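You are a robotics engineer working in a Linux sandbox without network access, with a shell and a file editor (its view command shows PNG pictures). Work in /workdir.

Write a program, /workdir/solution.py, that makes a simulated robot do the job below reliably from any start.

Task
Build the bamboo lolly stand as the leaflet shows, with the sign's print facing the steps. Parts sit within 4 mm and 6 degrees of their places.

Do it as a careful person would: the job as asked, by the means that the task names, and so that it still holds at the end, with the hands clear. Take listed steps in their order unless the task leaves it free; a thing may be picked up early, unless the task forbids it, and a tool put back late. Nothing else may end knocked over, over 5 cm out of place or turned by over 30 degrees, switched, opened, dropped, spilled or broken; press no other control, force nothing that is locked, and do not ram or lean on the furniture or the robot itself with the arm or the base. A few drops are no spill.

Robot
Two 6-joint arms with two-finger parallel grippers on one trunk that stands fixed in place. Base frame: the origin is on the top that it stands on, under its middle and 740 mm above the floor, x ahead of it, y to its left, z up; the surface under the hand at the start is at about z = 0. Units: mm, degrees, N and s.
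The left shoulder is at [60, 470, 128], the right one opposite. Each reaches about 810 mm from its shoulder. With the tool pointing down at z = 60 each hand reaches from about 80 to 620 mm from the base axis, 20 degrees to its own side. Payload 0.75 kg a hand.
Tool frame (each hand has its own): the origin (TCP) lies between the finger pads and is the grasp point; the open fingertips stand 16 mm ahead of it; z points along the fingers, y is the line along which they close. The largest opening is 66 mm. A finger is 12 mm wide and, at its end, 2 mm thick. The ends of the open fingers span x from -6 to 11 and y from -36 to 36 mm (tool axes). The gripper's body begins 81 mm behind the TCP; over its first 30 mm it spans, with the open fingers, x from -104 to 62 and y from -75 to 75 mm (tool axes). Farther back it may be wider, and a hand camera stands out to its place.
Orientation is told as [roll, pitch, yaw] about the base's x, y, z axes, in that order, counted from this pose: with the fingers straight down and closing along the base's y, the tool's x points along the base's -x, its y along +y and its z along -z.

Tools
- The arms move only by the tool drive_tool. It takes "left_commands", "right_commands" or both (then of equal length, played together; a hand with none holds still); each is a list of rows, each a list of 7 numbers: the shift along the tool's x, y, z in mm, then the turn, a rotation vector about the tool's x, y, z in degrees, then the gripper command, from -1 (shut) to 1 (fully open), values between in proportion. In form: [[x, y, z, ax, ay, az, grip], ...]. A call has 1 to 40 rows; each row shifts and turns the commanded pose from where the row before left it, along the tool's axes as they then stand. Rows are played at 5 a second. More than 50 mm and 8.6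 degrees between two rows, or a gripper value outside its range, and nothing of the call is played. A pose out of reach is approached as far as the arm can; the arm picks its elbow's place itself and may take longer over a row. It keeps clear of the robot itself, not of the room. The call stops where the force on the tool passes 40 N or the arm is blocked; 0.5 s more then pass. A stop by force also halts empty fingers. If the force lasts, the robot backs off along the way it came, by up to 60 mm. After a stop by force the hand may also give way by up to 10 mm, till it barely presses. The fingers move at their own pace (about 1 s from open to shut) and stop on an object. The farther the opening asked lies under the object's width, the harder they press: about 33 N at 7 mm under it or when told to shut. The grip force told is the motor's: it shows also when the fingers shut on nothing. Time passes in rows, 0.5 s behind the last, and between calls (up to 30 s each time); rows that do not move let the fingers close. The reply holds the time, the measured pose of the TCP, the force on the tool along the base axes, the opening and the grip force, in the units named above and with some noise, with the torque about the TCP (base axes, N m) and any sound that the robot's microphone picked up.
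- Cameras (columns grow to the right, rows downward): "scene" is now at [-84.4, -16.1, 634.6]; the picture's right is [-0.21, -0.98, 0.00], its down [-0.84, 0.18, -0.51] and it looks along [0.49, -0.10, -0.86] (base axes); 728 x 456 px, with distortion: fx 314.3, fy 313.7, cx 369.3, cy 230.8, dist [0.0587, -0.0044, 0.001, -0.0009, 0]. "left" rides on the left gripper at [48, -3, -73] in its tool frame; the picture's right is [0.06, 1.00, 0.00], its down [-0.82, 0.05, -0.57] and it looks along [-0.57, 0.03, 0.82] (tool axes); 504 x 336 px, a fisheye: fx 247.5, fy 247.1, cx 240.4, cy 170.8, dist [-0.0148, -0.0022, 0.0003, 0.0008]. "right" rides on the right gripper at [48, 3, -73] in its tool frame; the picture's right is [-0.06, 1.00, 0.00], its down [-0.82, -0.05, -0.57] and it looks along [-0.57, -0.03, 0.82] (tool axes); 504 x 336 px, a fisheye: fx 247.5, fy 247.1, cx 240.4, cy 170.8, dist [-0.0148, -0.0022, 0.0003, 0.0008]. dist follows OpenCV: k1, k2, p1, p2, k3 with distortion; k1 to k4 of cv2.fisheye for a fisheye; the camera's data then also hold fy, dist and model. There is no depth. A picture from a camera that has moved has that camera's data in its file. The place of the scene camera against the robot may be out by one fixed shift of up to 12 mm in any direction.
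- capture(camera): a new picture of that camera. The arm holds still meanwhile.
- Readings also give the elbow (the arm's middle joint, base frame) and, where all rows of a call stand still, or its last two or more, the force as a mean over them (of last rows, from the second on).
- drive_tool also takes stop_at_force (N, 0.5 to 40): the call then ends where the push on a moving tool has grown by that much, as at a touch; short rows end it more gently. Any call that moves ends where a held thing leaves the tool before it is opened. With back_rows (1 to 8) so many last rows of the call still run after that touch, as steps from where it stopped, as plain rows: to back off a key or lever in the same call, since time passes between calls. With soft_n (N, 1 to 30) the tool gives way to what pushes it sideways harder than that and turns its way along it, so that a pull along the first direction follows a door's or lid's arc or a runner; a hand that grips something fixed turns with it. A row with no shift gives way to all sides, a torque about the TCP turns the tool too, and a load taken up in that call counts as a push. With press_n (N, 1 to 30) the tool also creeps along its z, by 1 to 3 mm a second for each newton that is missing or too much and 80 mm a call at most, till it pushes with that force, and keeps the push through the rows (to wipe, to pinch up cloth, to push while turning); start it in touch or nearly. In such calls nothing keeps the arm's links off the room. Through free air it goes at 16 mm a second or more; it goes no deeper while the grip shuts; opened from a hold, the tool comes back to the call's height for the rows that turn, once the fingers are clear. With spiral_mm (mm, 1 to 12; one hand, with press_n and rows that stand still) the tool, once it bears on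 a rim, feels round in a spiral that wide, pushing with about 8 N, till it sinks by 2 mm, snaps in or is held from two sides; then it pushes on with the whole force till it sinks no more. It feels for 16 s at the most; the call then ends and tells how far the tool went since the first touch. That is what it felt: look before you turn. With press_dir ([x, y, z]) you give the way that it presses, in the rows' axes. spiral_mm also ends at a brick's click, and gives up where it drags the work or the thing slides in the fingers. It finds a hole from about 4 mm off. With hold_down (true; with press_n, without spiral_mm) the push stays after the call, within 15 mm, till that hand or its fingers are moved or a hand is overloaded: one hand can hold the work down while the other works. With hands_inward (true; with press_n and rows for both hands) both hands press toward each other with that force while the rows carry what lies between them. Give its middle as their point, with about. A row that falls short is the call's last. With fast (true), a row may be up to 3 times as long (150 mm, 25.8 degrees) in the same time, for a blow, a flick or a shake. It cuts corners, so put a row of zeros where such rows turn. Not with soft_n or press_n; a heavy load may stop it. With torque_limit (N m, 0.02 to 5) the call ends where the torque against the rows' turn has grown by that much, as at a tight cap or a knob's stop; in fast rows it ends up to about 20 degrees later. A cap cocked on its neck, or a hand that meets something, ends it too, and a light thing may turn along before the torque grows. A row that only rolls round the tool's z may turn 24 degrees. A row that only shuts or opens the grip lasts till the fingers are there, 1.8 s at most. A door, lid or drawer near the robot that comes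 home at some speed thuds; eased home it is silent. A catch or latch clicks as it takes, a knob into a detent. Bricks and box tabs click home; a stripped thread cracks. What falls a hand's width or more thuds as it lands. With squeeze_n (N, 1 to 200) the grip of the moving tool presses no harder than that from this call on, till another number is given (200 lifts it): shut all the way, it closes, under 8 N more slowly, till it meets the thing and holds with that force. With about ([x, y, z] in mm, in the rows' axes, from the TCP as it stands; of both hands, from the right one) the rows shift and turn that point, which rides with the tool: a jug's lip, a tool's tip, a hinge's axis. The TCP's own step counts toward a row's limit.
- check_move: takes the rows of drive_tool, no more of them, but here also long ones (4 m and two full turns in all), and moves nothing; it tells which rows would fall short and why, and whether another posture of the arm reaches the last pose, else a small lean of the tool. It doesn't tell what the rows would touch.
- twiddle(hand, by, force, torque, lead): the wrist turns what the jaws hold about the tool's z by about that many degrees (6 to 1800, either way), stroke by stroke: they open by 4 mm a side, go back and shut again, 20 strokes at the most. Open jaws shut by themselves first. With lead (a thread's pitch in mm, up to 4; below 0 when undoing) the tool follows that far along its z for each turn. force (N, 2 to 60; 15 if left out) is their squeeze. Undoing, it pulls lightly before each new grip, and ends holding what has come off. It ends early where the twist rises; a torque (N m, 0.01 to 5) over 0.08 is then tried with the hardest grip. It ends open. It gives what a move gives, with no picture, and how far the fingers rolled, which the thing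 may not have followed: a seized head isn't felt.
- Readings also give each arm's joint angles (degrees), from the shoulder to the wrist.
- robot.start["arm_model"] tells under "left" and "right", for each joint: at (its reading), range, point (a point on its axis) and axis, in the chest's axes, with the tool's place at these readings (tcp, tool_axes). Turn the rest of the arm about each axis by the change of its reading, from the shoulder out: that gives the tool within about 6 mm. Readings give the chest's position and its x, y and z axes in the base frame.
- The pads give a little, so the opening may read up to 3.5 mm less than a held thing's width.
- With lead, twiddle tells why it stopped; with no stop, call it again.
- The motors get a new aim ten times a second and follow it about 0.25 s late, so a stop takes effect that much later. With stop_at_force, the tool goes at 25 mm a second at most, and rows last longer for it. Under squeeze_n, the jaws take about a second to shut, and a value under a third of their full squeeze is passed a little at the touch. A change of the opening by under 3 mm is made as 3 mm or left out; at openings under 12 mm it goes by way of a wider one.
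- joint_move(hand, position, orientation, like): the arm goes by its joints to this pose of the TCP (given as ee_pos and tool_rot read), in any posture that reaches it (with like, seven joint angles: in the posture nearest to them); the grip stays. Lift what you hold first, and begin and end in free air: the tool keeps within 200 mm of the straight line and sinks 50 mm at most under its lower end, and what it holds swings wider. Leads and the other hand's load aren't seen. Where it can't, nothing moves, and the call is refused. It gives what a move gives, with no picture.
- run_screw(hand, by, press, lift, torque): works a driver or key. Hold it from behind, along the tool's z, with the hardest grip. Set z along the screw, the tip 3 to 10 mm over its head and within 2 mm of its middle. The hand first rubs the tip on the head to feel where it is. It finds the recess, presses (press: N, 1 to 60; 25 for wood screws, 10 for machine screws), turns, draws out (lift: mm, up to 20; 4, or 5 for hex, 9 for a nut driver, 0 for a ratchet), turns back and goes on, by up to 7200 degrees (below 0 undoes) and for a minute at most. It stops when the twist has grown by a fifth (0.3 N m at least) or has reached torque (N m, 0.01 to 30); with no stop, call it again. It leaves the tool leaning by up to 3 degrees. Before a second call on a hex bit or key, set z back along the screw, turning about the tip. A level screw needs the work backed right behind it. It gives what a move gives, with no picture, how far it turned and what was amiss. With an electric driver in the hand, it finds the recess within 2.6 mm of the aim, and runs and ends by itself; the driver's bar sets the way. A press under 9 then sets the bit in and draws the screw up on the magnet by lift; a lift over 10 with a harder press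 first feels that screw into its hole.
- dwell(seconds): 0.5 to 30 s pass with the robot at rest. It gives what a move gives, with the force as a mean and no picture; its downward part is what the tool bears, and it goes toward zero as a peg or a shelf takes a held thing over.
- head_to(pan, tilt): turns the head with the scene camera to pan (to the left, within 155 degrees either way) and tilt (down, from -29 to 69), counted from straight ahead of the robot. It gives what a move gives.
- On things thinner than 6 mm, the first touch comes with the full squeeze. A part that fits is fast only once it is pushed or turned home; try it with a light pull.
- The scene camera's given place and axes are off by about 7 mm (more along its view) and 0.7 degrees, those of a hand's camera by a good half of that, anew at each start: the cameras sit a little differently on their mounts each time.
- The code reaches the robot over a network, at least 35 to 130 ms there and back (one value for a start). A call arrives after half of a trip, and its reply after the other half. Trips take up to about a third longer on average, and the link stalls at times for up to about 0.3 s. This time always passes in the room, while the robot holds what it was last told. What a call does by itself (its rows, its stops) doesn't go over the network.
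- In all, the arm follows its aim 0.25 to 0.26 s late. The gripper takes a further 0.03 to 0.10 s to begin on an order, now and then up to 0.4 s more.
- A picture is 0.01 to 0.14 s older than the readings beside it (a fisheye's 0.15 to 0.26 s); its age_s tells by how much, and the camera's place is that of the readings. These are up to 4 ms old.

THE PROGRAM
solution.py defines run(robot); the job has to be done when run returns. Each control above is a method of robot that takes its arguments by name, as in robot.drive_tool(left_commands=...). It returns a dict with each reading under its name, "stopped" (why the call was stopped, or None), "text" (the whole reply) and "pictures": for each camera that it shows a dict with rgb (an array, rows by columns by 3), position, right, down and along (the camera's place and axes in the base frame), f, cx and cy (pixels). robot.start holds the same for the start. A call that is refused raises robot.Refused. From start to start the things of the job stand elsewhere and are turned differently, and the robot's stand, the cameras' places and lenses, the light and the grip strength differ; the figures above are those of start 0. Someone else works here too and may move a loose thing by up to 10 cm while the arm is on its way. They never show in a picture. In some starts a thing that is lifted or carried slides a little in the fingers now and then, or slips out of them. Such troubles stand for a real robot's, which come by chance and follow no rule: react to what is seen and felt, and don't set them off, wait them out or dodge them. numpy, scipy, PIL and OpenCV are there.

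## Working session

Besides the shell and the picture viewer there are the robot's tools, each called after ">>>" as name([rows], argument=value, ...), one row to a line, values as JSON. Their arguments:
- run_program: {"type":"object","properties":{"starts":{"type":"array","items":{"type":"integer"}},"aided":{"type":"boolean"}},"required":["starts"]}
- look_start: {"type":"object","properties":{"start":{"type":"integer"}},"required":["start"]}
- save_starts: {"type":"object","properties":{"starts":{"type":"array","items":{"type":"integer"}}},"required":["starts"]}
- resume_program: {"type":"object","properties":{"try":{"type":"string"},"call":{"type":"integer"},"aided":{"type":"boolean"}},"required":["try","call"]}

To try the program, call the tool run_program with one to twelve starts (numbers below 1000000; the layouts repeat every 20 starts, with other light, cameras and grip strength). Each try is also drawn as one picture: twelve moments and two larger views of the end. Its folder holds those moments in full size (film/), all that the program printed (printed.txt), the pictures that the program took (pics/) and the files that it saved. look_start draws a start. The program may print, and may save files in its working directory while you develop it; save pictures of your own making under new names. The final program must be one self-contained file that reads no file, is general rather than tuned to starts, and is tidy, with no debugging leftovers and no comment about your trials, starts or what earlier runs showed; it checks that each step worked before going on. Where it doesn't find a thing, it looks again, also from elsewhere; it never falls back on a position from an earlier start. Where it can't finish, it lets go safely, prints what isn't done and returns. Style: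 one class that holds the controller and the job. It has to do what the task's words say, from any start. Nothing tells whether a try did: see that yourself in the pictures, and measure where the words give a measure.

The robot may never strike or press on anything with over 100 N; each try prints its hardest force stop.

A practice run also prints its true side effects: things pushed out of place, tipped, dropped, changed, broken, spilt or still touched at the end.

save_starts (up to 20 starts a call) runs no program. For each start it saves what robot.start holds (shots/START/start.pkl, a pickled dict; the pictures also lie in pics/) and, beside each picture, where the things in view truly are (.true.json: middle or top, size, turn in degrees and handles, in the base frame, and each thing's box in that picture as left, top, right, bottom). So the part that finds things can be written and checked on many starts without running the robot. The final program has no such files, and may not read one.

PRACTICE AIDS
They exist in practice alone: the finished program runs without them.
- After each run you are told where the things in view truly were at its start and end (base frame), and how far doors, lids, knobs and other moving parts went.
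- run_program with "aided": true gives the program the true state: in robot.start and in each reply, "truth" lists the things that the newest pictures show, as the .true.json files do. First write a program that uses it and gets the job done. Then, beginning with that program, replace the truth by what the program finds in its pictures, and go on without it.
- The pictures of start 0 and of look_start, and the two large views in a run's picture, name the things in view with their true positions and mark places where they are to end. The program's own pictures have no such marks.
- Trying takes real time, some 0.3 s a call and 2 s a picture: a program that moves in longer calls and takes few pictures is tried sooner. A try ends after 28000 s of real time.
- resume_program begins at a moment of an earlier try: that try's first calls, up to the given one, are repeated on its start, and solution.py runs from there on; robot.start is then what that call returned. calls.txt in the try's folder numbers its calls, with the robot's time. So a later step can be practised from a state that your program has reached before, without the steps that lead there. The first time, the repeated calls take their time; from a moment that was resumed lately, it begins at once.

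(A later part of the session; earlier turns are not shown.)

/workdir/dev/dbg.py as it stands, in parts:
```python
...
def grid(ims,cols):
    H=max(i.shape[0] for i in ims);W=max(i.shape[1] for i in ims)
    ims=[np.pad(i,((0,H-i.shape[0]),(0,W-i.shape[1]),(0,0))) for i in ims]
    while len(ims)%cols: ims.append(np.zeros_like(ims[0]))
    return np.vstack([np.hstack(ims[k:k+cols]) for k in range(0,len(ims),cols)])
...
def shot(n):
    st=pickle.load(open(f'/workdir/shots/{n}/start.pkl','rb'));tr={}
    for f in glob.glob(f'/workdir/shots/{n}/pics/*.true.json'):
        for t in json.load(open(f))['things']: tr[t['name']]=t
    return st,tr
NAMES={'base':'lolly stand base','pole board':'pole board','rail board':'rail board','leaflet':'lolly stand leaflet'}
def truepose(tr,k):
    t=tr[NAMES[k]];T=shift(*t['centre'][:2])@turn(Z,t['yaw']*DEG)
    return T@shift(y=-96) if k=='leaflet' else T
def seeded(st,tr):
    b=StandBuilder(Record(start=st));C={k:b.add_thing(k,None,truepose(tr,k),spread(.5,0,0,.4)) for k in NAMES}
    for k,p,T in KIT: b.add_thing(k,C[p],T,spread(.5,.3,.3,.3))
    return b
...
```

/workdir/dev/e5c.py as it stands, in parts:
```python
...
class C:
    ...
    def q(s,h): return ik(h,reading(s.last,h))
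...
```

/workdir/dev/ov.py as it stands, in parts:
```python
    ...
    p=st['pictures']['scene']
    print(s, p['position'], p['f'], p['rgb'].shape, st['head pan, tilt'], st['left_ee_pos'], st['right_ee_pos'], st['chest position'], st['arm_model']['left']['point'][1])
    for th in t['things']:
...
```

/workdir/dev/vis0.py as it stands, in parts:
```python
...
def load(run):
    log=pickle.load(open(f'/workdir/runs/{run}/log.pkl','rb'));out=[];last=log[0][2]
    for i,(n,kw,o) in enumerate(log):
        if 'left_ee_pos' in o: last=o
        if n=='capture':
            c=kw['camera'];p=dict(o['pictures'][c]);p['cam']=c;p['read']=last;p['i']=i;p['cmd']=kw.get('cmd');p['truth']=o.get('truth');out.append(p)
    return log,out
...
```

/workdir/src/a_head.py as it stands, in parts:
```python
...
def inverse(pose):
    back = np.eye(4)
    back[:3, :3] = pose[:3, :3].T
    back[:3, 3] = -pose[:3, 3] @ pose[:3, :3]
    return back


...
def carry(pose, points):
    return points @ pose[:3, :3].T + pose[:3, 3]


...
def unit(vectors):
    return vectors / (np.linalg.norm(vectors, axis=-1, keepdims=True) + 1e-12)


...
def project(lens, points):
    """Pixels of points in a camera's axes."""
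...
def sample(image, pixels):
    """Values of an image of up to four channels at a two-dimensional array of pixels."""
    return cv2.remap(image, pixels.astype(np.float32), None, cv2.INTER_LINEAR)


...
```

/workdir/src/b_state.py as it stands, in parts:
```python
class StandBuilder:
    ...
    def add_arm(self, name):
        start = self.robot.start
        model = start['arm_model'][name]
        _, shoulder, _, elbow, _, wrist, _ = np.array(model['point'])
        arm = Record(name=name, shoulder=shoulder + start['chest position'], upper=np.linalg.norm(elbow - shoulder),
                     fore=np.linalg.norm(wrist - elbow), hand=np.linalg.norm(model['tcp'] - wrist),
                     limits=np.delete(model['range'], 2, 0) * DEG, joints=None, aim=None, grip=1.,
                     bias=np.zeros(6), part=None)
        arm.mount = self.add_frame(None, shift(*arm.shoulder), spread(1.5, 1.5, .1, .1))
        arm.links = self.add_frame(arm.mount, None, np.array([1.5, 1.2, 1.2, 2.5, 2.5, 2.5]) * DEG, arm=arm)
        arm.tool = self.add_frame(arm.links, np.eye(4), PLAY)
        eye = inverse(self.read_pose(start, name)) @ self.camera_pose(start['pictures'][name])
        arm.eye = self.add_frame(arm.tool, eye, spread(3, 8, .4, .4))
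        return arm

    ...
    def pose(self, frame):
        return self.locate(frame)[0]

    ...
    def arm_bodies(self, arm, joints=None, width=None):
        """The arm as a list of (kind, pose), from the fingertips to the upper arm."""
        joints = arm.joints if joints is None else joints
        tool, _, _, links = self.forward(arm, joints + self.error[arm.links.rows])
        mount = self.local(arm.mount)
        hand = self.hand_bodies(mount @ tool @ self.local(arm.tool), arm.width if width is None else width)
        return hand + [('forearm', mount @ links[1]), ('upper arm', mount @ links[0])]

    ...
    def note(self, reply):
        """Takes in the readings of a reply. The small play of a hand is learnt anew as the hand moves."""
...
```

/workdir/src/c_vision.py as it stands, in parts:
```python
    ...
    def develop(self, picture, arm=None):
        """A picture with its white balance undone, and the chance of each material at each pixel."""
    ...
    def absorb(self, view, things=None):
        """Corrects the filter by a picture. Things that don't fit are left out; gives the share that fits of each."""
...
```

```bash
cd /workdir; cat dev/dbg.py dev/t14.py dev/e7.py dev/e5c.py dev/e8.py; cat solution.py
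```

```text
import glob,pickle,json,time,sys
import numpy as np,cv2
np.set_printoptions(precision=2,suppress=True,linewidth=200)
exec(''.join(open(f).read() for f in sorted(glob.glob('/workdir/src/*.py'))))
def grid(ims,cols):
    H=max(i.shape[0] for i in ims);W=max(i.shape[1] for i in ims)
    ims=[np.pad(i,((0,H-i.shape[0]),(0,W-i.shape[1]),(0,0))) for i in ims]
    while len(ims)%cols: ims.append(np.zeros_like(ims[0]))
    return np.vstack([np.hstack(ims[k:k+cols]) for k in range(0,len(ims),cols)])
def drawmarks(rgb,m,z=1.5,text=''):
    im=cv2.resize(rgb[:,:,::-1],None,fx=z,fy=z,interpolation=cv2.INTER_CUBIC)
    if m is not None:
      for k,u in enumerate(m.pixel):
        col=(255,255,0) if not hasattr(m,'fit') else (0,255,0) if m.fit[k]>0 and abs(m.miss[k])<2.5*m.noise[k] else (0,0,255) if m.fit[k]>0 else (255,0,255)
        cv2.circle(im,tuple(np.round((u+.5)*z-.5).astype(int)),1,col,-1)
    cv2.putText(im,text,(5,16),0,.5,(0,0,255),2)
    return im
def shot(n):
    st=pickle.load(open(f'/workdir/shots/{n}/start.pkl','rb'));tr={}
    for f in glob.glob(f'/workdir/shots/{n}/pics/*.true.json'):
        for t in json.load(open(f))['things']: tr[t['name']]=t
    return st,tr
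NAMES={'base':'lolly stand base','pole board':'pole board','rail board':'rail board','leaflet':'lolly stand leaflet'}
def truepose(tr,k):
    t=tr[NAMES[k]];T=shift(*t['centre'][:2])@turn(Z,t['yaw']*DEG)
    return T@shift(y=-96) if k=='leaflet' else T
def seeded(st,tr):
    b=StandBuilder(Record(start=st));C={k:b.add_thing(k,None,truepose(tr,k),spread(.5,0,0,.4)) for k in NAMES}
    for k,p,T in KIT: b.add_thing(k,C[p],T,spread(.5,.3,.3,.3))
    return b
def fmt(b,v): return ' '.join((t.kind[:1]+t.kind[5:6]+':'+('--' if v[id(t)] is None else '%2d'%(v[id(t)]*99))) for t in b.things if id(t) in v)+''.join(' F:%s'%(v[id(a.tool)] and round(v[id(a.tool)],2)) for a in b.arms if id(a.tool) in v)
from dbg import *
log=pickle.load(open('../runs/004_start0/log.pkl','rb'));st,tr=shot(0);b=seeded(log[0][2],tr);ims=[]
for t in b.things[:3]: b.loosen(t,spread(5,0,0,2))
A={a.name:a for a in b.arms}
def go(p,c,i):
    arm=A.get(c);t=time.time();v=b.develop(p,arm);T0=b.pose(v.frame);r=b.absorb(v,[x for x in b.things if x.kind!='leaflet']);d=vector_of(inverse(T0)@b.pose(v.frame))
    print(i,c,'%.2f'%(time.time()-t),(d*[1,1,1,57,57,57]).round(1),fmt(b,r));ims.append(drawmarks(v.lens['rgb'],v.marks,1.1 if arm else .75,f'{i}'))
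for c in('scene','left','right'): go(st['pictures'][c],c,0)
for i,(n,kw,o) in enumerate(log[1:115]):
    if 'left_ee_pos' in o: b.note(o)
    if n=='capture': go(o['pictures'][kw['camera']],kw['camera'],i)
    if i>60 and n=='capture' and 0:break
for a in b.arms: print(a.name,b.error[a.links.rows]/DEG,b.error[a.eye.rows]*[1,1,1,57,57,57],b.error[a.mount.rows]*[1,1,1,57,57,57])
print(b.error[b.head.rows]*[1,1,1,57,57,57])
for t in b.things: print(t.kind,b.error[t.rows]*[1,1,1,57,57,57])
pickle.dump((b.error,b.covariance),open('cal0.pkl','wb'));pickle.dump(ims,open('ims.pkl','wb'))
def model(h,q):
    T,A,P=fk(h,q);c=T[:3,3]-110*T[:3,2]
    M=[(1,(P[1]+P[2])/2,.8),(2,(P[2]+P[3])/2,.75),(4,c,.8)]
    g=np.array([sum(A[j]@np.cross(c-P[j],[0,0,-9.81*m])/1000 for l,c,m in M if l>=j) for j in range(6)])
    sag=np.array([.08,-.19,0,-.04,-.04,0])+g*[0,-.184,-.1,-.5,-.22,0]
    return np.radians(sag),np.radians(np.array([.06,.42,.18,.04,.06,.1])+abs(g)*[0,.088,0,0,0,0])
def move(s,h,T,wig,nw,relax,learn):
    q0=s.q(h);q1=ik(h,T);d=q1-q0;n=int(np.ceil(np.linalg.norm(T[:3,3]-fk(h,q0)[0][:3,3])/8))
    sag,fr=model(h,q1);lead=fr*np.clip(d/np.radians(.1),-1,1)
    A=[q0+d*(i+1)/n+lead for i in range(n)]+[q1+lead]*nw+[q1+lead*.3]*relax
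    A=[a+sag+s.b+np.radians([0,0,0,0,0,wig*(-1)**(len(A)-i)*(i<len(A)-1)]) for i,a in enumerate(A)]
    s.play(h,A);e=q1-s.q(h);s.b+=learn*e
    M=reading(s.last,h);tip=np.array([0,0,60,1.]);u=(M@tip-T@tip)[:3]
    return rot(2,-q1[0])@u
def run(robot):
    c=C(robot);rng=np.random.default_rng(0)
    c.sync('right',[250,-420,300],[0,0,0])
    try:
      for p,r in(([260,30,120],[0,0,-60]),([380,-60,130],[0,-30,-50])):
        h='left';c.sync(h,np.array(p)+[0,0,50.],r)
        for par in((0,2,2,.4),(.4,2,2,.4),(.8,2,2,.4),(.8,3,0,.4),(.8,2,2,0)):
            c.b=np.zeros(6);R=[]
            for cyc in range(3):
                P=np.array(p)+np.r_[rng.uniform(-5,5,2),0];E=[move(c,h,pose_(P+[0,0,40],r),*par)]
                P=P+np.r_[rng.uniform(-2,2,2),0]
                for z in(10,10,6,2,-6): E.append(move(c,h,pose_(P+[0,0,z],r),*par))
                R.append(E)
            R=np.array(R);print(par,'rms',np.sqrt((R**2).mean(0)).round(1).tolist(),'all',np.sqrt((R[:,2:]**2).mean((0,1))).round(2),np.degrees(c.b).round(2))
    finally: pickle.dump(c.log,open('log.pkl','wb'))
import time
def pose_(p,r):
    T=np.eye(4);T[:3,:3]=Rot.from_euler('xyz',r,degrees=True).as_matrix()@np.diag([-1.,1,-1]);T[:3,3]=p;return T
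class C:
    def __init__(s,r):
        s.r=r;s.last=r.start;s.log=[];s.cmd={}
        s.band=np.radians([[.2,.8,.45,.1,.2,.15],[-.2,-1.7,-.3,-.1,-.2,-.15]])
    def q(s,h): return ik(h,reading(s.last,h))
    def sync(s,h,p,r):
        s.last=s.r.joint_move(hand=h,position=list(p),orientation=list(r));s.cmd[h]=pose_(p,r)

    def play(s,h,aims):
        rows=[]
        for q in aims:
            T=fk(h,q)[0];D=np.linalg.inv(s.cmd[h])@T;s.cmd[h]=T
            rows.append(list(D[:3,3])+list(Rot.from_matrix(D[:3,:3]).as_rotvec(degrees=True))+[1])
        q0=s.q(h);s.last=s.r.drive_tool(**{h+'_commands':rows})
        if s.last['stopped']:print(s.last['stopped'])
        s.log.append((h,q0,np.array(aims),s.q(h),s.last['clock']))
    def move(s,h,T,relax,hold,learn=.5):
        q0=s.q(h);q1=ik(h,T);d=q1-q0;n=int(np.ceil(np.linalg.norm(T[:3,3]-fk(h,q0)[0][:3,3])/12))
        k=np.clip(abs(d)/np.radians(.08),0,1);lead=np.where(d>0,s.band[0],s.band[1])*k
        aims=[q0+d*(i+1)/n+lead for i in range(n)]+[q1+lead]*hold+[q1]*relax
        s.play(h,aims);e=q1-s.q(h)
        for j in range(6):
            if k[j]==1: s.band[0 if d[j]>0 else 1,j]+=learn*e[j]
        M=reading(s.last,h);tip=np.array([0,0,60,1.]);u=(M@tip-T@tip)[:3]
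        return rot(2,-q1[0])@u
def run(robot):
    L=[]
    def jm(h,p,r): return robot.joint_move(hand=h,position=list(map(float,p)),orientation=list(map(float,r)))
    def hold(g): return robot.drive_tool(left_commands=[[0]*6+[g]]*4,right_commands=[[0]*6+[1]]*4)
    def cap(o,c): L.append((o,c,robot.capture(camera=c)['pictures'][c]))
    jm('right',[280,-350,300],[0,0,0]);robot.head_to(pan=10,tilt=45)
    for g in(1,.2,-.3): cap(hold(g),'left')
    for cam,el in(([280,-150,270],0),([280,-130,190],-15)):
        R=pose_([0,0,0],[0,-55+el,90])[:3,:3];jm('left',[280,80,200],[0,0,-60]);jm('right',np.array(cam)-R@[48,0,-73],[0,-55+el,90])
        for yaw in(-180,-150,-120,-90,-60,-30,0,30,60,90):
            jm('left',[280,80,200],[0,0,yaw]);o=hold(.2);cap(o,'right')
    pickle.dump(L,open('log.pkl','wb'))
import numpy as np, pickle
from scipy.spatial.transform import Rotation as Rot
np.set_printoptions(precision=3,suppress=True,linewidth=200)
def rot(a,t):
    c,s=np.cos(t),np.sin(t);R=np.eye(3);i,j=(a+1)%3,(a+2)%3;R[i,i]=R[j,j]=c;R[j,i]=s;R[i,j]=-s;return R
SH={'left':np.array([60,470,128.]),'right':np.array([60,-470,128.])}
UP,FO,HA,KN=305.85,300.,199.7,np.arctan2(59.55,300)
def fk(h,q):
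    R1=rot(2,q[0]);el=SH[h]+R1@rot(1,q[1]+KN)[:,2]*UP;R3=R1@rot(1,q[1]+q[2]-np.pi/2);w=el+R3[:,0]*FO
    R4=R3@rot(0,q[3]);R5=R4@rot(1,q[4]);T=np.eye(4);T[:3,:3]=R5@rot(0,q[5])@rot(1,np.pi/2);T[:3,3]=w+R5[:,0]*HA
    A=np.array([R1[:,2],R1[:,1],R1[:,1],R3[:,0],R4[:,1],R5[:,0]]);P=np.array([SH[h],SH[h],el,w,w,w])
    return T,A,P
def ik(h,T):
    w=T[:3,3]-HA*T[:3,2]-SH[h];r=np.hypot(w[0],w[1]);d=np.linalg.norm(w)
    a=np.arccos((UP**2+d*d-FO**2)/(2*UP*d));b=np.arccos((FO**2+d*d-UP**2)/(2*FO*d));e=np.arctan2(w[2],r)
    q1=np.arctan2(w[1],w[0]);q2=np.pi/2-e-a-KN;p=b-e
    M=(rot(2,q1)@rot(1,p)).T@T[:3,:3]@rot(1,-np.pi/2)
    return np.array([q1,q2,p-q2+np.pi/2,np.arctan2(M[1,0],-M[2,0]),np.arccos(M[0,0]),np.arctan2(M[0,1],M[0,2])])
def reading(o,h):
    T=np.eye(4);T[:3,:3]=Rot.from_euler('xyz',o[h+'_tool_rot'],degrees=True).as_matrix()@np.diag([-1.,1,-1]);T[:3,3]=o[h+'_ee_pos'];return T
import time
def pose_(p,r):
    T=np.eye(4);T[:3,:3]=Rot.from_euler('xyz',r,degrees=True).as_matrix()@np.diag([-1.,1,-1]);T[:3,3]=p;return T
class C:
    def __init__(s,r):
        s.r=r;s.last=r.start;s.log=[];s.cmd={}
        s.band=np.radians([[.2,.8,.45,.1,.2,.15],[-.2,-1.7,-.3,-.1,-.2,-.15]])
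    def q(s,h): return ik(h,reading(s.last,h))
    def sync(s,h,p,r):
        s.last=s.r.joint_move(hand=h,position=list(p),orientation=list(r));s.cmd[h]=pose_(p,r)

    def play(s,h,aims):
        rows=[]
        for q in aims:
            T=fk(h,q)[0];D=np.linalg.inv(s.cmd[h])@T;s.cmd[h]=T
            rows.append(list(D[:3,3])+list(Rot.from_matrix(D[:3,:3]).as_rotvec(degrees=True))+[1])
        q0=s.q(h);s.last=s.r.drive_tool(**{h+'_commands':rows})
        if s.last['stopped']:print(s.last['stopped'])
        s.log.append((h,q0,np.array(aims),s.q(h),s.last['clock']))
    def move(s,h,T,relax,hold,learn=.5):
        q0=s.q(h);q1=ik(h,T);d=q1-q0;n=int(np.ceil(np.linalg.norm(T[:3,3]-fk(h,q0)[0][:3,3])/12))
        k=np.clip(abs(d)/np.radians(.08),0,1);lead=np.where(d>0,s.band[0],s.band[1])*k
        aims=[q0+d*(i+1)/n+lead for i in range(n)]+[q1+lead]*hold+[q1]*relax
        s.play(h,aims);e=q1-s.q(h)
        for j in range(6):
            if k[j]==1: s.band[0 if d[j]>0 else 1,j]+=learn*e[j]
        M=reading(s.last,h);tip=np.array([0,0,60,1.]);u=(M@tip-T@tip)[:3]
        return rot(2,-q1[0])@u
def run(robot):
    L=[]
    def jm(h,p,r): return robot.joint_move(hand=h,position=list(map(float,p)),orientation=list(map(float,r)))
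    def hold(g): return robot.drive_tool(left_commands=[[0]*6+[g]]*4,right_commands=[[0]*6+[1]]*4)
    def cap(o,c): L.append((o,c,robot.capture(camera=c)['pictures'][c]))
    jm('right',[280,-350,300],[0,0,0]);robot.head_to(pan=10,tilt=45)
    for g in(1,.2,-.3): cap(hold(g),'left')
    for cam,el in(([280,-150,270],0),([280,-130,190],-15)):
        R=pose_([0,0,0],[0,-55+el,90])[:3,:3];jm('left',[280,80,200],[0,0,-60]);jm('right',np.array(cam)-R@[48,0,-73],[0,-55+el,90])
        for yaw in(-180,-150,-120,-90,-60,-30,0,30,60,90):
            jm('left',[280,80,200],[0,0,yaw]);o=hold(.2);cap(o,'right')
    pickle.dump(L,open('log.pkl','wb'))
```

View /workdir/start0/pics/000_scene.png

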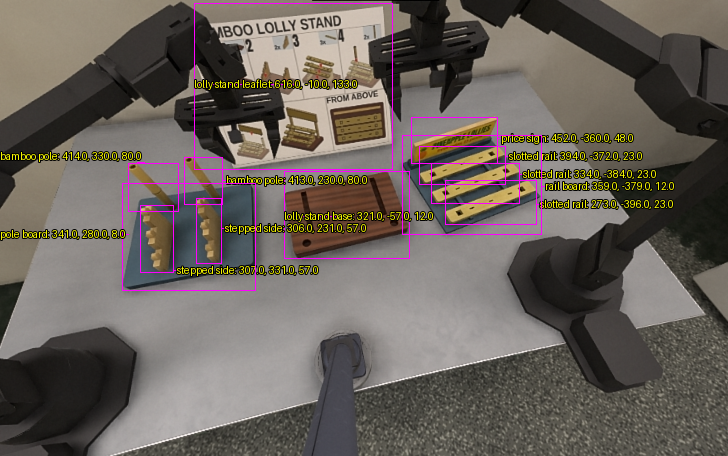

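```bash
cd /workdir; ls runs/011_start0 runs/011_start0/pics | head -80; cat shots/0/pics/000_scene.true.json | head -150
```

```text
runs/011_start0:
calls.txt
film
film.png
log.pkl
pics
printed.txt
solution.py

runs/011_start0/pics:
000_left.json
000_left.png
000_right.json
000_right.png
000_scene.json
000_scene.png
004_left.json
004_left.png
007_left.json
007_left.png
009_left.json
009_left.png
015_right.json
015_right.png
019_right.json
019_right.png
022_right.json
022_right.png
026_right.json
026_right.png
029_right.json
029_right.png
033_right.json
033_right.png
036_right.json
036_right.png
040_right.json
040_right.png
043_right.json
043_right.png
047_right.json
047_right.png
053_right.json
053_right.png
057_right.json
057_right.png
060_right.json
060_right.png
064_right.json
064_right.png
067_right.json
067_right.png
071_right.json
071_right.png
074_right.json
074_right.png
078_right.json
078_right.png
081_right.json
081_right.png
085_right.json
085_right.png
{"time_s": 0.0, "things": [{"name": "lolly stand base", "centre": [321.0, -57.0, 12.0], "size": [260.0, 170.0, 24.0], "yaw": 93.0, "tilt": 0, "foot_top_z": [0.0, 24.0], "box": [284, 171, 409, 258]}, {"name": "stepped side", "centre": [307.0, 331.0, 57.0], "size": [12.0, 113.0, 103.0], "yaw": -90.0, "tilt": 0, "foot_top_z": [5.0, 108.0], "box": [140, 205, 173, 272]}, {"name": "bamboo pole", "centre": [414.0, 330.0, 80.0], "size": [18.0, 17.0, 150.0], "yaw": -90.0, "tilt": 0, "foot_top_z": [5.0, 155.0], "box": [128, 163, 178, 211]}, {"name": "stepped side", "centre": [306.0, 231.0, 57.0], "size": [12.0, 113.0, 103.0], "yaw": -90.0, "tilt": 0, "foot_top_z": [5.0, 108.0], "box": [196, 198, 221, 263]}, {"name": "bamboo pole", "centre": [413.0, 230.0, 80.0], "size": [18.0, 17.0, 150.0], "yaw": -90.0, "tilt": 0, "foot_top_z":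 [5.0, 155.0], "box": [184, 157, 222, 204]}, {"name": "slotted rail", "centre": [273.0, -396.0, 23.0], "size": [230.0, 32.0, 9.0], "yaw": -79.0, "tilt": 0, "foot_top_z": [18.0, 27.0], "box": [445, 180, 536, 224]}, {"name": "slotted rail", "centre": [334.0, -384.0, 23.0], "size": [230.0, 32.0, 9.0], "yaw": -79.0, "tilt": 0, "foot_top_z": [18.0, 27.0], "box": [431, 163, 519, 203]}, {"name": "slotted rail", "centre": [394.0, -372.0, 23.0], "size": [230.0, 32.0, 9.0], "yaw": -79.0, "tilt": 0, "foot_top_z": [18.0, 27.0], "box": [419, 146, 505, 184]}, {"name": "price sign", "centre": [452.0, -360.0, 48.0], "size": [230.0, 12.0, 73.0], "yaw": -79.0, "tilt": 0, "foot_top_z": [11.0, 84.0], "box": [411, 117, 497, 163]}, {"name": "pole board", "centre": [341.0, 280.0, 8.0], "size": [250.0, 220.0, 16.0], "yaw": -90.0, "tilt": 0, "foot_top_z": [0.0, 16.0], "box": [122, 183, 255, 290]}, {"name": "lolly stand leaflet", "centre": [616.0, -10.0, 133.0], "size": [420.0, 193.0, 265.0], "yaw": -90.0, "tilt": 0, "foot_top_z": [0.0, 265.0], "box": [194, 3, 392, 169]}, {"name": "rail board", "centre": [359.0, -379.0, 12.0], "size": [260.0, 230.0, 24.0], "yaw": -79.0, "tilt": 0, "foot_top_z": [0.0, 24.0], "box": [402, 135, 541, 234]}]}
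```

```bash
cd /workdir/dev; cat > t15.py <<'E'
from dbg import *
L=pickle.load(open('../runs/011_start0/log.pkl','rb'));st,tr=shot(0);b=seeded(st,tr)
b.error,b.covariance=pickle.load(open('cal0.pkl','rb'))
def wire(im,view,bodies,z,col):
    cam=inverse(b.pose(view.frame))
    for k,T in bodies:
        for s in SHAPES[k].solids:
            if s.material==HOLE: continue
            for a,c in s.hull.edges[:,:2]:
                P=carry(cam@T,np.linspace(a,c,12))
                if (unit(P)[:,2]<.3).any(): continue
                cv2.polylines(im,[np.round((project(view.lens,P)+.5)*z-.5).astype(np.int32)],False,col,1)
ims=[]
for i,(o,c,p) in enumerate(L[3:]):
    b.note(o);arm=b.arms[1];v=b.develop(p,arm)
    if i in(0,1,3,5,6,8,10,13,16):
        z=1.3;im=cv2.resize((255*(p['rgb'][:,:,::-1]/255.)**.6).astype(np.uint8),None,fx=z,fy=z,interpolation=cv2.INTER_CUBIC)
        wire(im,v,b.arm_bodies(b.arms[0]),z,(0,255,0));ims.append(im)
cv2.imwrite('m1.png',grid(ims,3))
E
python3 t15.py
```

```text
(no output)
```

View /workdir/dev/m1.png

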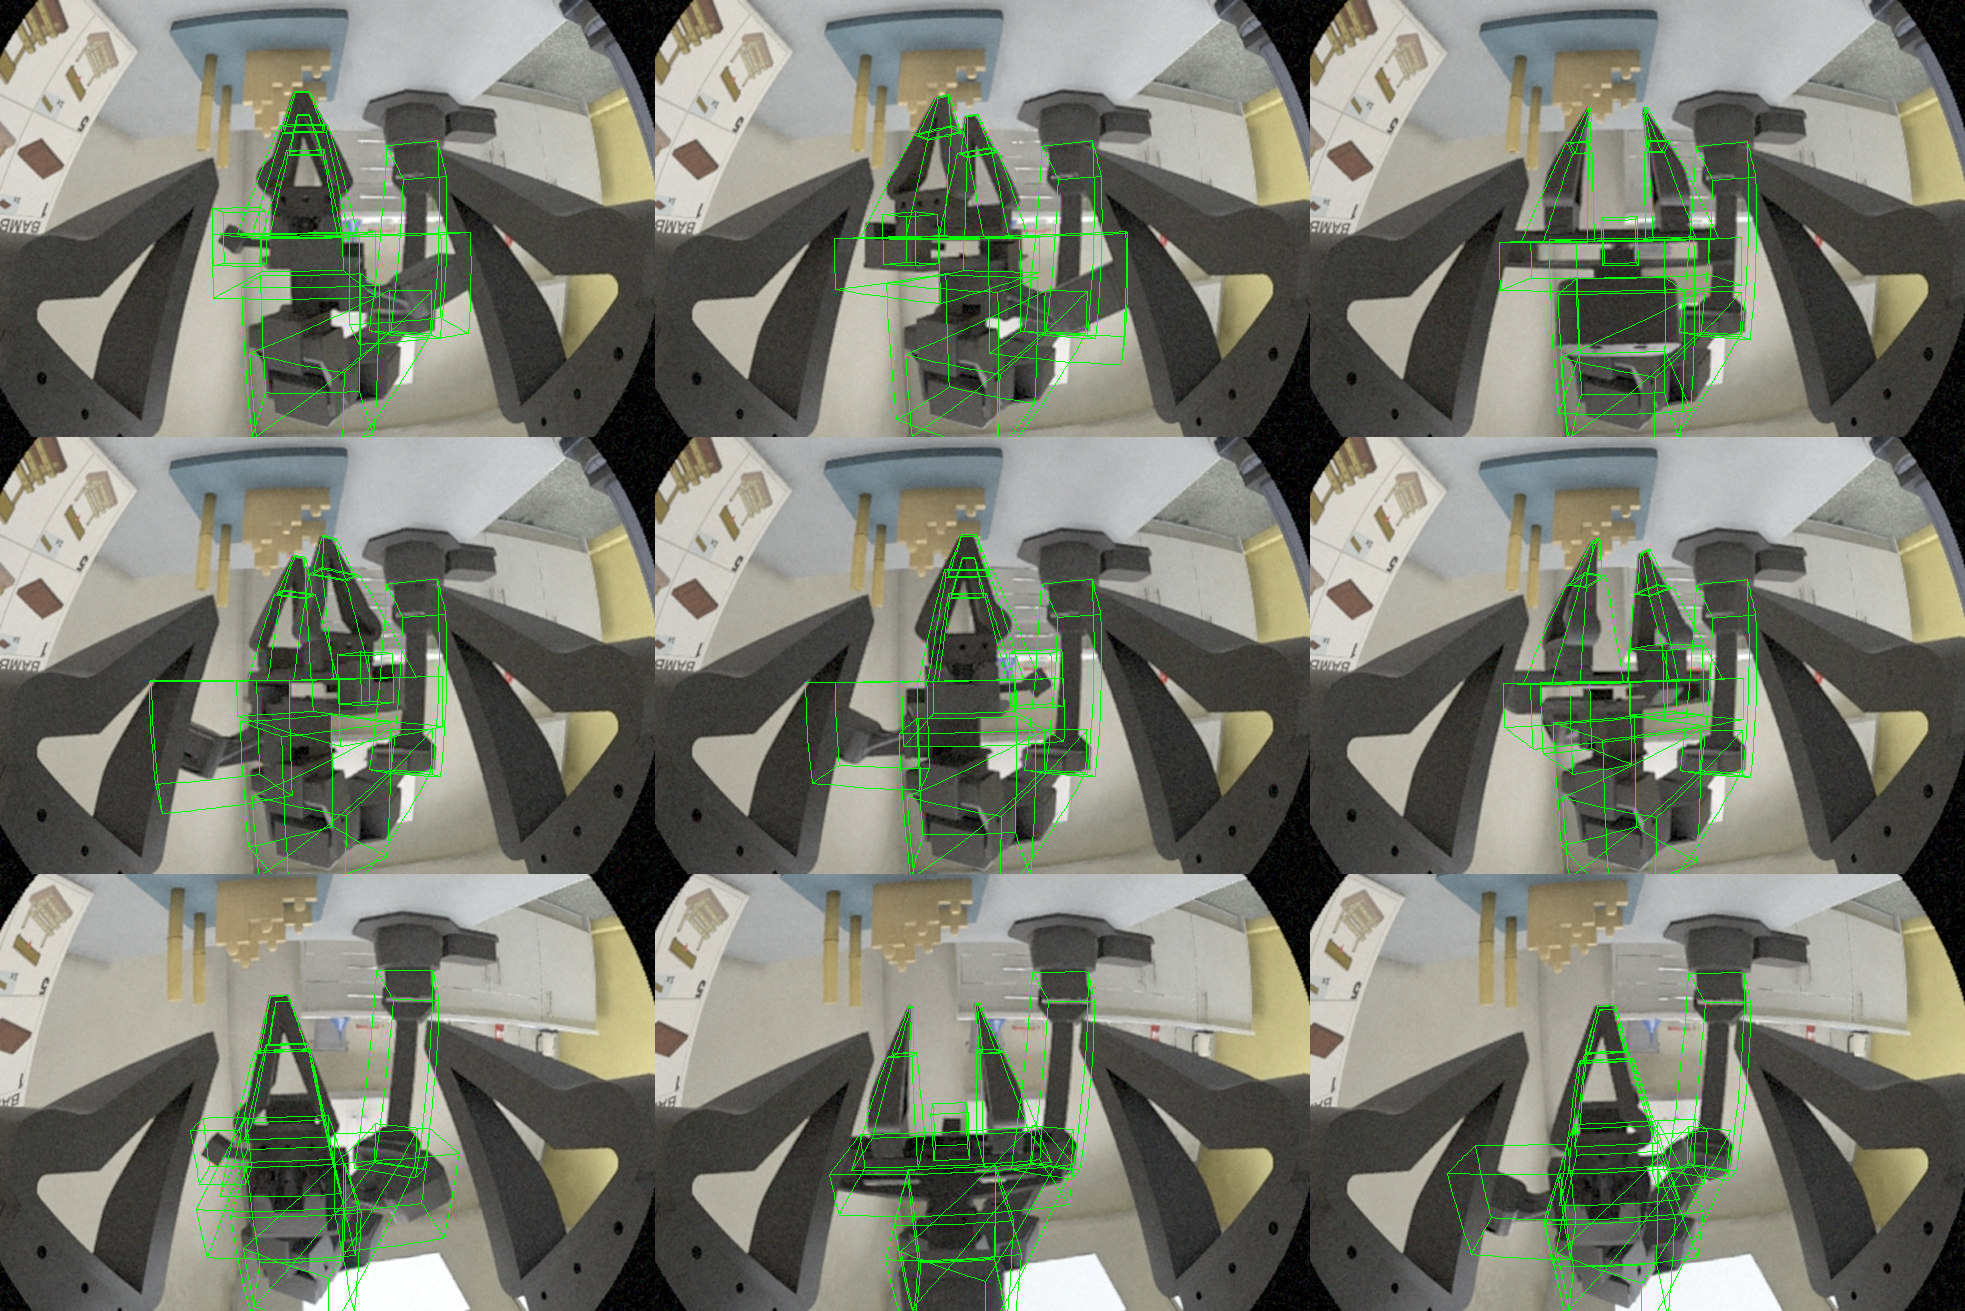

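```bash
cd /workdir/dev; cat > t16.py <<'E'
from dbg import *
L=pickle.load(open('../runs/011_start0/log.pkl','rb'));st,tr=shot(0);b=seeded(st,tr)
b.error,b.covariance=pickle.load(open('cal0.pkl','rb'))
xs,ys,zs=np.arange(-120,80,2.),np.arange(-90,91,2.),np.arange(-220,30,2.)
G=np.stack(np.meshgrid(xs,ys,zs,indexing='ij'),-1).reshape(-1,3);out=np.zeros(len(G),int)
for i,(o,c,p) in enumerate(L[3:]):
    b.note(o);cam=b.pose(b.arms[1].eye);T=b.pose(b.arms[0].tool)
    P=carry(inverse(cam)@T,G);u=np.round(project(p,P)).astype(int);ok=(u>=0).all(1)&(u<[504,336]).all(1)
    g=cv2.GaussianBlur(p['rgb'].astype(np.float32).mean(2),(0,0),.7)
    br=np.zeros(len(G),bool);br[ok]=g[u[ok,1],u[ok,0]]>95;out+=br
V=(out<=1).reshape(len(xs),len(ys),len(zs))
for k in range(len(zs)-1,0,-4):
    s=V[:,:,k]
    if s.any(): 
        ix,iy=np.where(s);m=(abs(xs[ix])<30);n=xs[ix]<-45;q=xs[ix]>38
        print(zs[k],'x',xs[ix].min(),xs[ix].max(),'y',ys[iy].min(),ys[iy].max(),'back y',n.any() and (ys[iy][n].min(),ys[iy][n].max()),'cam y',q.any() and (ys[iy][q].min(),ys[iy][q].max()))
a=V.sum(1).T;c=V.sum(0).T;d=V[:,:,(zs>-125)].sum(2)
f=lambda m:cv2.cvtColor(cv2.resize((np.minimum(m*8+(m>0)*60,255)).astype(np.uint8),None,fx=5,fy=5,interpolation=0),8)
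cv2.imwrite('m1.png',grid([f(a),f(c),f(d)],3))
E
python3 t16.py | sed 's/np.float64//g'
```

```text
12.0 x -2.0 6.0 y -24.0 24.0 back y False cam y False
4.0 x -4.0 10.0 y -28.0 28.0 back y False cam y False
-4.0 x -8.0 12.0 y -32.0 32.0 back y False cam y False
-12.0 x -16.0 16.0 y -36.0 36.0 back y False cam y False
-20.0 x -18.0 20.0 y -38.0 40.0 back y False cam y False
-28.0 x -22.0 24.0 y -42.0 44.0 back y False cam y False
-36.0 x -26.0 20.0 y -46.0 48.0 back y False cam y False
-44.0 x -98.0 32.0 y -72.0 56.0 back y ((-46.0), (-46.0)) cam y False
-52.0 x -104.0 64.0 y -80.0 68.0 back y ((-72.0), (68.0)) cam y ((48.0), (62.0))
-60.0 x -118.0 26.0 y -82.0 72.0 back y ((-78.0), (72.0)) cam y False
-68.0 x -106.0 22.0 y -76.0 52.0 back y ((-76.0), (-54.0)) cam y False
-76.0 x -114.0 78.0 y -80.0 84.0 back y ((-76.0), (54.0)) cam y ((-56.0), (10.0))
-84.0 x -110.0 64.0 y -78.0 86.0 back y ((54.0), (56.0)) cam y ((-14.0), (8.0))
-92.0 x -42.0 52.0 y -76.0 84.0 back y False cam y ((-8.0), (6.0))
-100.0 x -116.0 36.0 y -86.0 54.0 back y ((-86.0), (24.0)) cam y False
-108.0 x -116.0 28.0 y -72.0 34.0 back y ((-72.0), (34.0)) cam y False
-116.0 x -120.0 30.0 y -38.0 38.0 back y ((-34.0), (38.0)) cam y False
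-124.0 x -114.0 12.0 y -70.0 38.0 back y ((-70.0), (34.0)) cam y False
-132.0 x -116.0 40.0 y -74.0 44.0 back y ((-74.0), (30.0)) cam y ((-38.0), (-38.0))
-140.0 x -120.0 48.0 y -86.0 90.0 back y ((-86.0), (90.0)) cam y ((-38.0), (-28.0))
-148.0 x -120.0 50.0 y -90.0 90.0 back y ((-90.0), (90.0)) cam y ((-40.0), (18.0))
-156.0 x -120.0 50.0 y -90.0 90.0 back y ((-90.0), (90.0)) cam y ((-36.0), (18.0))
-164.0 x -120.0 50.0 y -90.0 52.0 back y ((-90.0), (22.0)) cam y ((-28.0), (26.0))
-172.0 x -114.0 48.0 y -48.0 90.0 back y ((-26.0), (90.0)) cam y ((-20.0), (-16.0))
-180.0 x -120.0 42.0 y -42.0 90.0 back y ((-30.0), (90.0)) cam y ((-12.0), (8.0))
-188.0 x -120.0 50.0 y -36.0 90.0 back y ((-28.0), (90.0)) cam y ((-26.0), (-26.0))
-196.0 x -120.0 48.0 y -42.0 90.0 back y ((-18.0), (90.0)) cam y ((-20.0), (-20.0))
-204.0 x -120.0 54.0 y -50.0 90.0 back y ((-30.0), (90.0)) cam y ((-16.0), (-12.0))
-212.0 x -120.0 54.0 y -52.0 90.0 back y ((20.0), (90.0)) cam y ((-40.0), (20.0))
```

View /workdir/dev/m1.png

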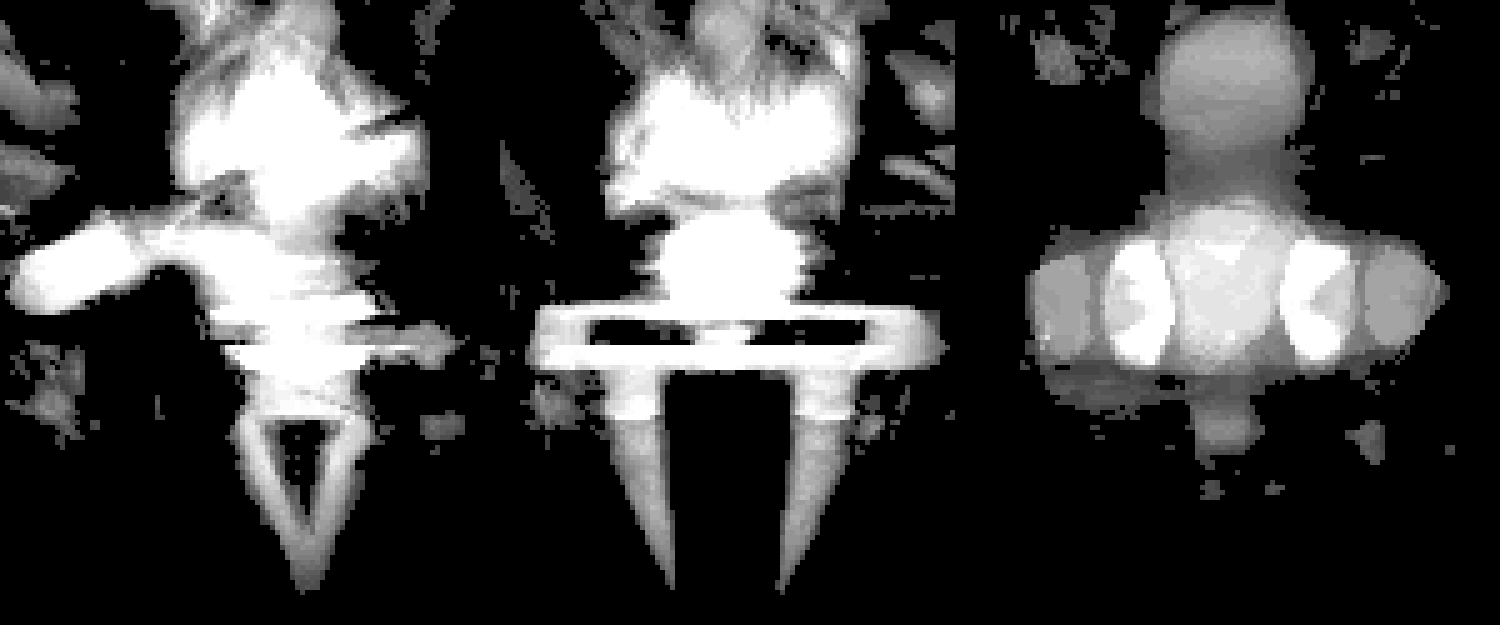

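```bash
cd /workdir
cd dev; cat > t17.py <<'E'
from dbg import *
for n in range(20):
    st,tr=shot(n);print(n,st['left_ee_pos'],st['right_ee_pos'],st['head pan, tilt'] if 'head pan, tilt' in st else '',[ (k[:6],tr[v]['centre'][:2],tr[v]['yaw']) for k,v in NAMES.items() if v in tr and k in('base','leaflet')])
print(st['arm_model']['left']['range'],st.keys())
# rectified leaflet
ims=[]
for n in (0,3,7,12):
    st,tr=shot(n);b=seeded(st,tr);v=b.develop(st['pictures']['scene']);b.absorb(v,[t for t in b.things if t.kind!='leaflet'])
    u,w=np.meshgrid(np.arange(-240,240.),np.arange(320,-20.,-1));P=carry(inverse(b.pose(b.head))@truepose(tr,'leaflet')@LEAFLET_FACE,np.dstack([u,w,0*u]))
    px=project(v.lens,P);im=sample(v.lens['rgb'],px)[:,:,::-1];c=sample(v.chances,px);ims+=[im.copy(),(255*c[...,[1,2,0]]).astype(np.uint8)]
for im in ims:
    for x in range(-200,201,50): cv2.putText(im,str(x),(x+232,335),0,.35,(0,0,255));cv2.line(im,(x+240,318),(x+240,324),(0,0,255))
    for y in range(0,301,50): cv2.putText(im,str(y),(0,323-y),0,.35,(0,0,255))
cv2.imwrite('m1.png',grid(ims,4))
E
python3 t17.py
```

```text
0 [341.5, 94.6, 219.0] [298.2, -191.1, 302.9] [-12.0, 59.6] [('base', [321.0, -57.0], 93.0), ('leafle', [616.0, -10.0], -90.0)]
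1 [288.3, 205.9, 281.3] [279.1, -79.7, 257.7] [7.7, 57.3] [('base', [277.0, 56.0], 88.0), ('leafle', [549.0, 42.0], -91.0)]
2 [345.5, 80.1, 219.1] [363.5, -206.8, 219.5] [-9.7, 60.0] [('base', [325.0, -49.0], -85.0), ('leafle', [576.0, -80.0], -92.0)]
3 [326.1, 138.5, 259.0] [308.5, -174.3, 292.6] [0.9, 60.5] [('base', [239.0, -26.0], 169.0), ('leafle', [557.0, -96.0], -87.0)]
4 [311.6, 170.2, 276.9] [335.7, -113.6, 259.0] [-2.7, 53.1] [('base', [336.0, 81.0], 17.0), ('leafle', [627.0, 70.0], -90.0)]
5 [346.2, 76.1, 219.0] [352.2, -225.0, 220.4] [-9.0, 55.2] [('base', [361.0, -56.0], 93.0), ('leafle', [613.0, -45.0], -86.0)]
6 [359.6, 214.2, 220.3] [350.0, -54.0, 218.1] [6.4, 57.6] [('base', [336.0, 46.0], -156.0), ('leafle', [613.0, 67.0], -88.0)]
7 [351.5, 47.8, 218.4] [369.8, -195.2, 220.3] [-11.7, 51.5] [('base', [322.0, -91.0], 176.0), ('leafle', [607.0, 30.0], -87.0)]
8 [318.0, 156.3, 288.5] [269.3, -105.2, 277.2] [-7.7, 64.9] [('base', [311.0, 14.0], -177.0), ('leafle', [572.0, -13.0], -88.0)]
9 [331.3, 125.8, 261.5] [332.7, -120.9, 238.7] [4.9, 51.5] [('base', [311.0, -4.0], -93.0), ('leafle', [597.0, -30.0], -90.0)]
10 [318.7, 155.0, 266.0] [280.5, -74.1, 270.1] [2.0, 58.6] [('base', [287.0, 35.0], -172.0), ('leafle', [557.0, 102.0], -95.0)]
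11 [345.9, 75.7, 218.2] [287.3, -207.8, 317.6] [-11.4, 48.4] [('base', [315.0, -104.0], -82.0), ('leafle', [609.0, -71.0], -90.0)]
12 [371.3, 193.3, 219.6] [330.9, -125.6, 218.8] [8.0, 55.4] [('base', [320.0, 58.0], 18.0), ('leafle', [627.0, 65.0], -90.0)]
13 [348.9, 61.7, 218.8] [390.2, -279.4, 220.3] [-10.5, 64.4] [('base', [255.0, -73.0], 162.0), ('leafle', [558.0, -210.0], -90.0)]
14 [372.0, 192.5, 218.5] [331.0, -126.8, 218.2] [3.5, 66.7] [('base', [245.0, -14.0], -87.0), ('leafle', [549.0, 13.0], -89.0)]
15 [344.7, 83.9, 217.3] [369.8, -196.6, 219.3] [-7.3, 44.3] [('base', [335.0, -48.0], -99.0), ('leafle', [603.0, 3.0], -97.0)]
16 [332.3, 122.8, 219.5] [318.1, -155.6, 220.3] [-3.7, 58.6] [('base', [297.0, -3.0], 45.0), ('leafle', [580.0, -19.0], -90.0)]
17 [345.5, 76.3, 219.2] [293.7, -198.2, 301.5] [1.3, 56.5] [('base', [265.0, -36.0], 11.0), ('leafle', [578.0, -115.0], -90.0)]
18 [348.1, 67.7, 218.6] [361.4, -210.3, 220.0] [1.0, 63.3] [('base', [296.0, -50.0], -56.0), ('leafle', [621.0, -69.0], -91.0)]
19 [290.1, -1.7, 218.2] [282.0, -214.5, 302.6] [-6.5, 55.7] [('base', [252.0, -97.0], 16.0), ('leafle', [559.0, -4.0], -85.0)]
[[-175.0, 175.0], [-104.0, 70.0], [0.0, 0.0], [2.0, 178.0], [-175.0, 175.0], [-105.0, 126.0], [-175.0, 175.0]] dict_keys(['stopped', 'text', 'clock', 'left_ee_pos', 'left_tool_rot', 'left_force', 'left_wrist_torque', 'left_gripper_width', 'left_gripper_force', 'left_joint angles', 'left_elbow', 'right_ee_pos', 'right_tool_rot', 'right_force', 'right_wrist_torque', 'right_gripper_width', 'right_gripper_force', 'right_joint angles', 'right_elbow', 'chest position', 'chest axes', 'head pan, tilt', 'pictures', 'arm_model'])Traceback (most recent call last):
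  File "/workdir/dev/t17.py", line 12, in <module>
    for x in range(-200,201,50): cv2.putText(im,str(x),(x+232,335),0,.35,(0,0,255));cv2.line(im,(x+240,318),(x+240,324),(0,0,255))
                                 ~~~~~~~~~~~^^^^^^^^^^^^^^^^^^^^^^^^^^^^^^^^^^^^^^^
cv2.error: OpenCV(4.12.0) :-1: error: (-5:Bad argument) in function 'putText'
> Overload resolution failed:
>  - Layout of the output array img is incompatible with cv::Mat
>  - Expected Ptr<cv::UMat> for argument 'img'
```

View /workdir/dev/m1.png

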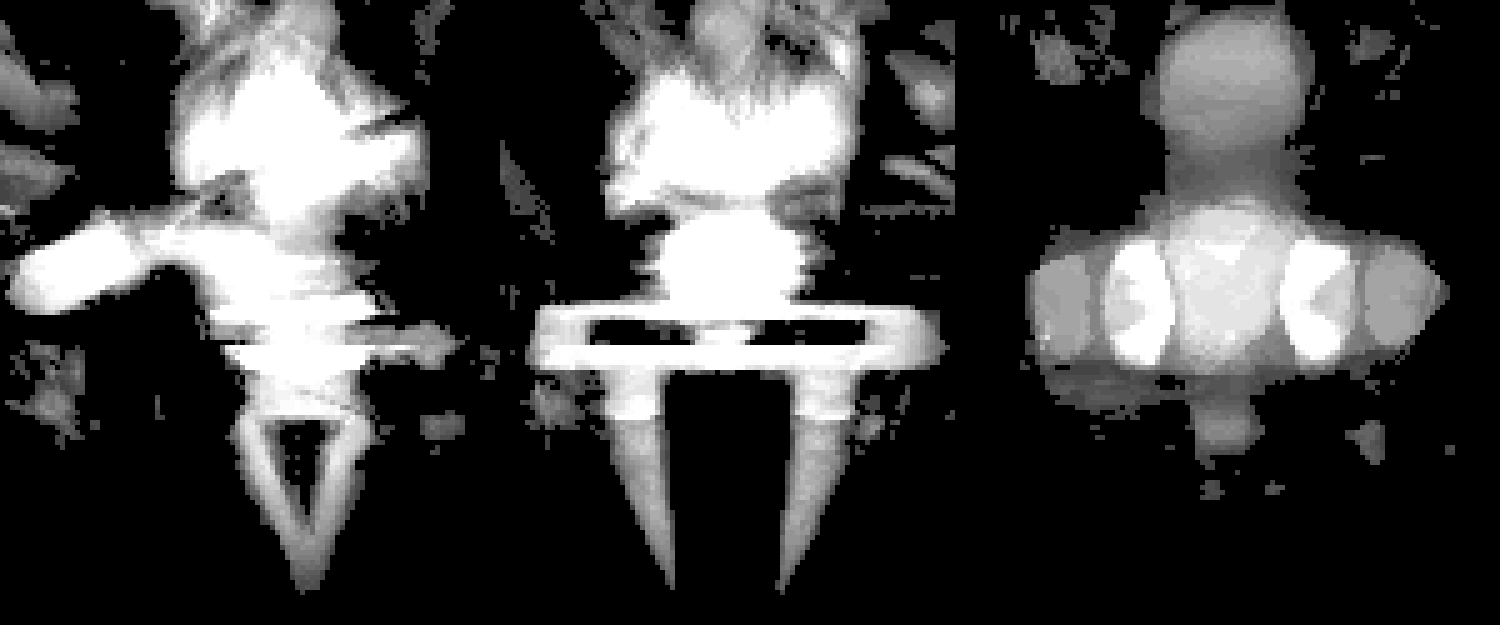

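```bash
cd /workdir/dev; sed -i 's/(255\*c\[...,\[1,2,0\]\]).astype(np.uint8)/np.ascontiguousarray((255*c[...,[1,2,0]]).astype(np.uint8))/; 2,4d' t17.py; cat >> t17.py <<'E'
for a in b.arms: print(a.joints/DEG,st[a.name+'_joint angles'],CRANK/DEG)
E
python3 t17.py
```

```text
[-41.66  11.69  76.46   0.04  92.55 -41.66] [41.7, 11.8, 0.0, 76.4, 0.0, 92.6, 41.6] 11.227270543039655
[51.76 16.37 69.88  0.1  94.6  51.76] [51.8, 16.4, 0.0, 69.9, 0.1, 94.6, 51.7] 11.227270543039655
```

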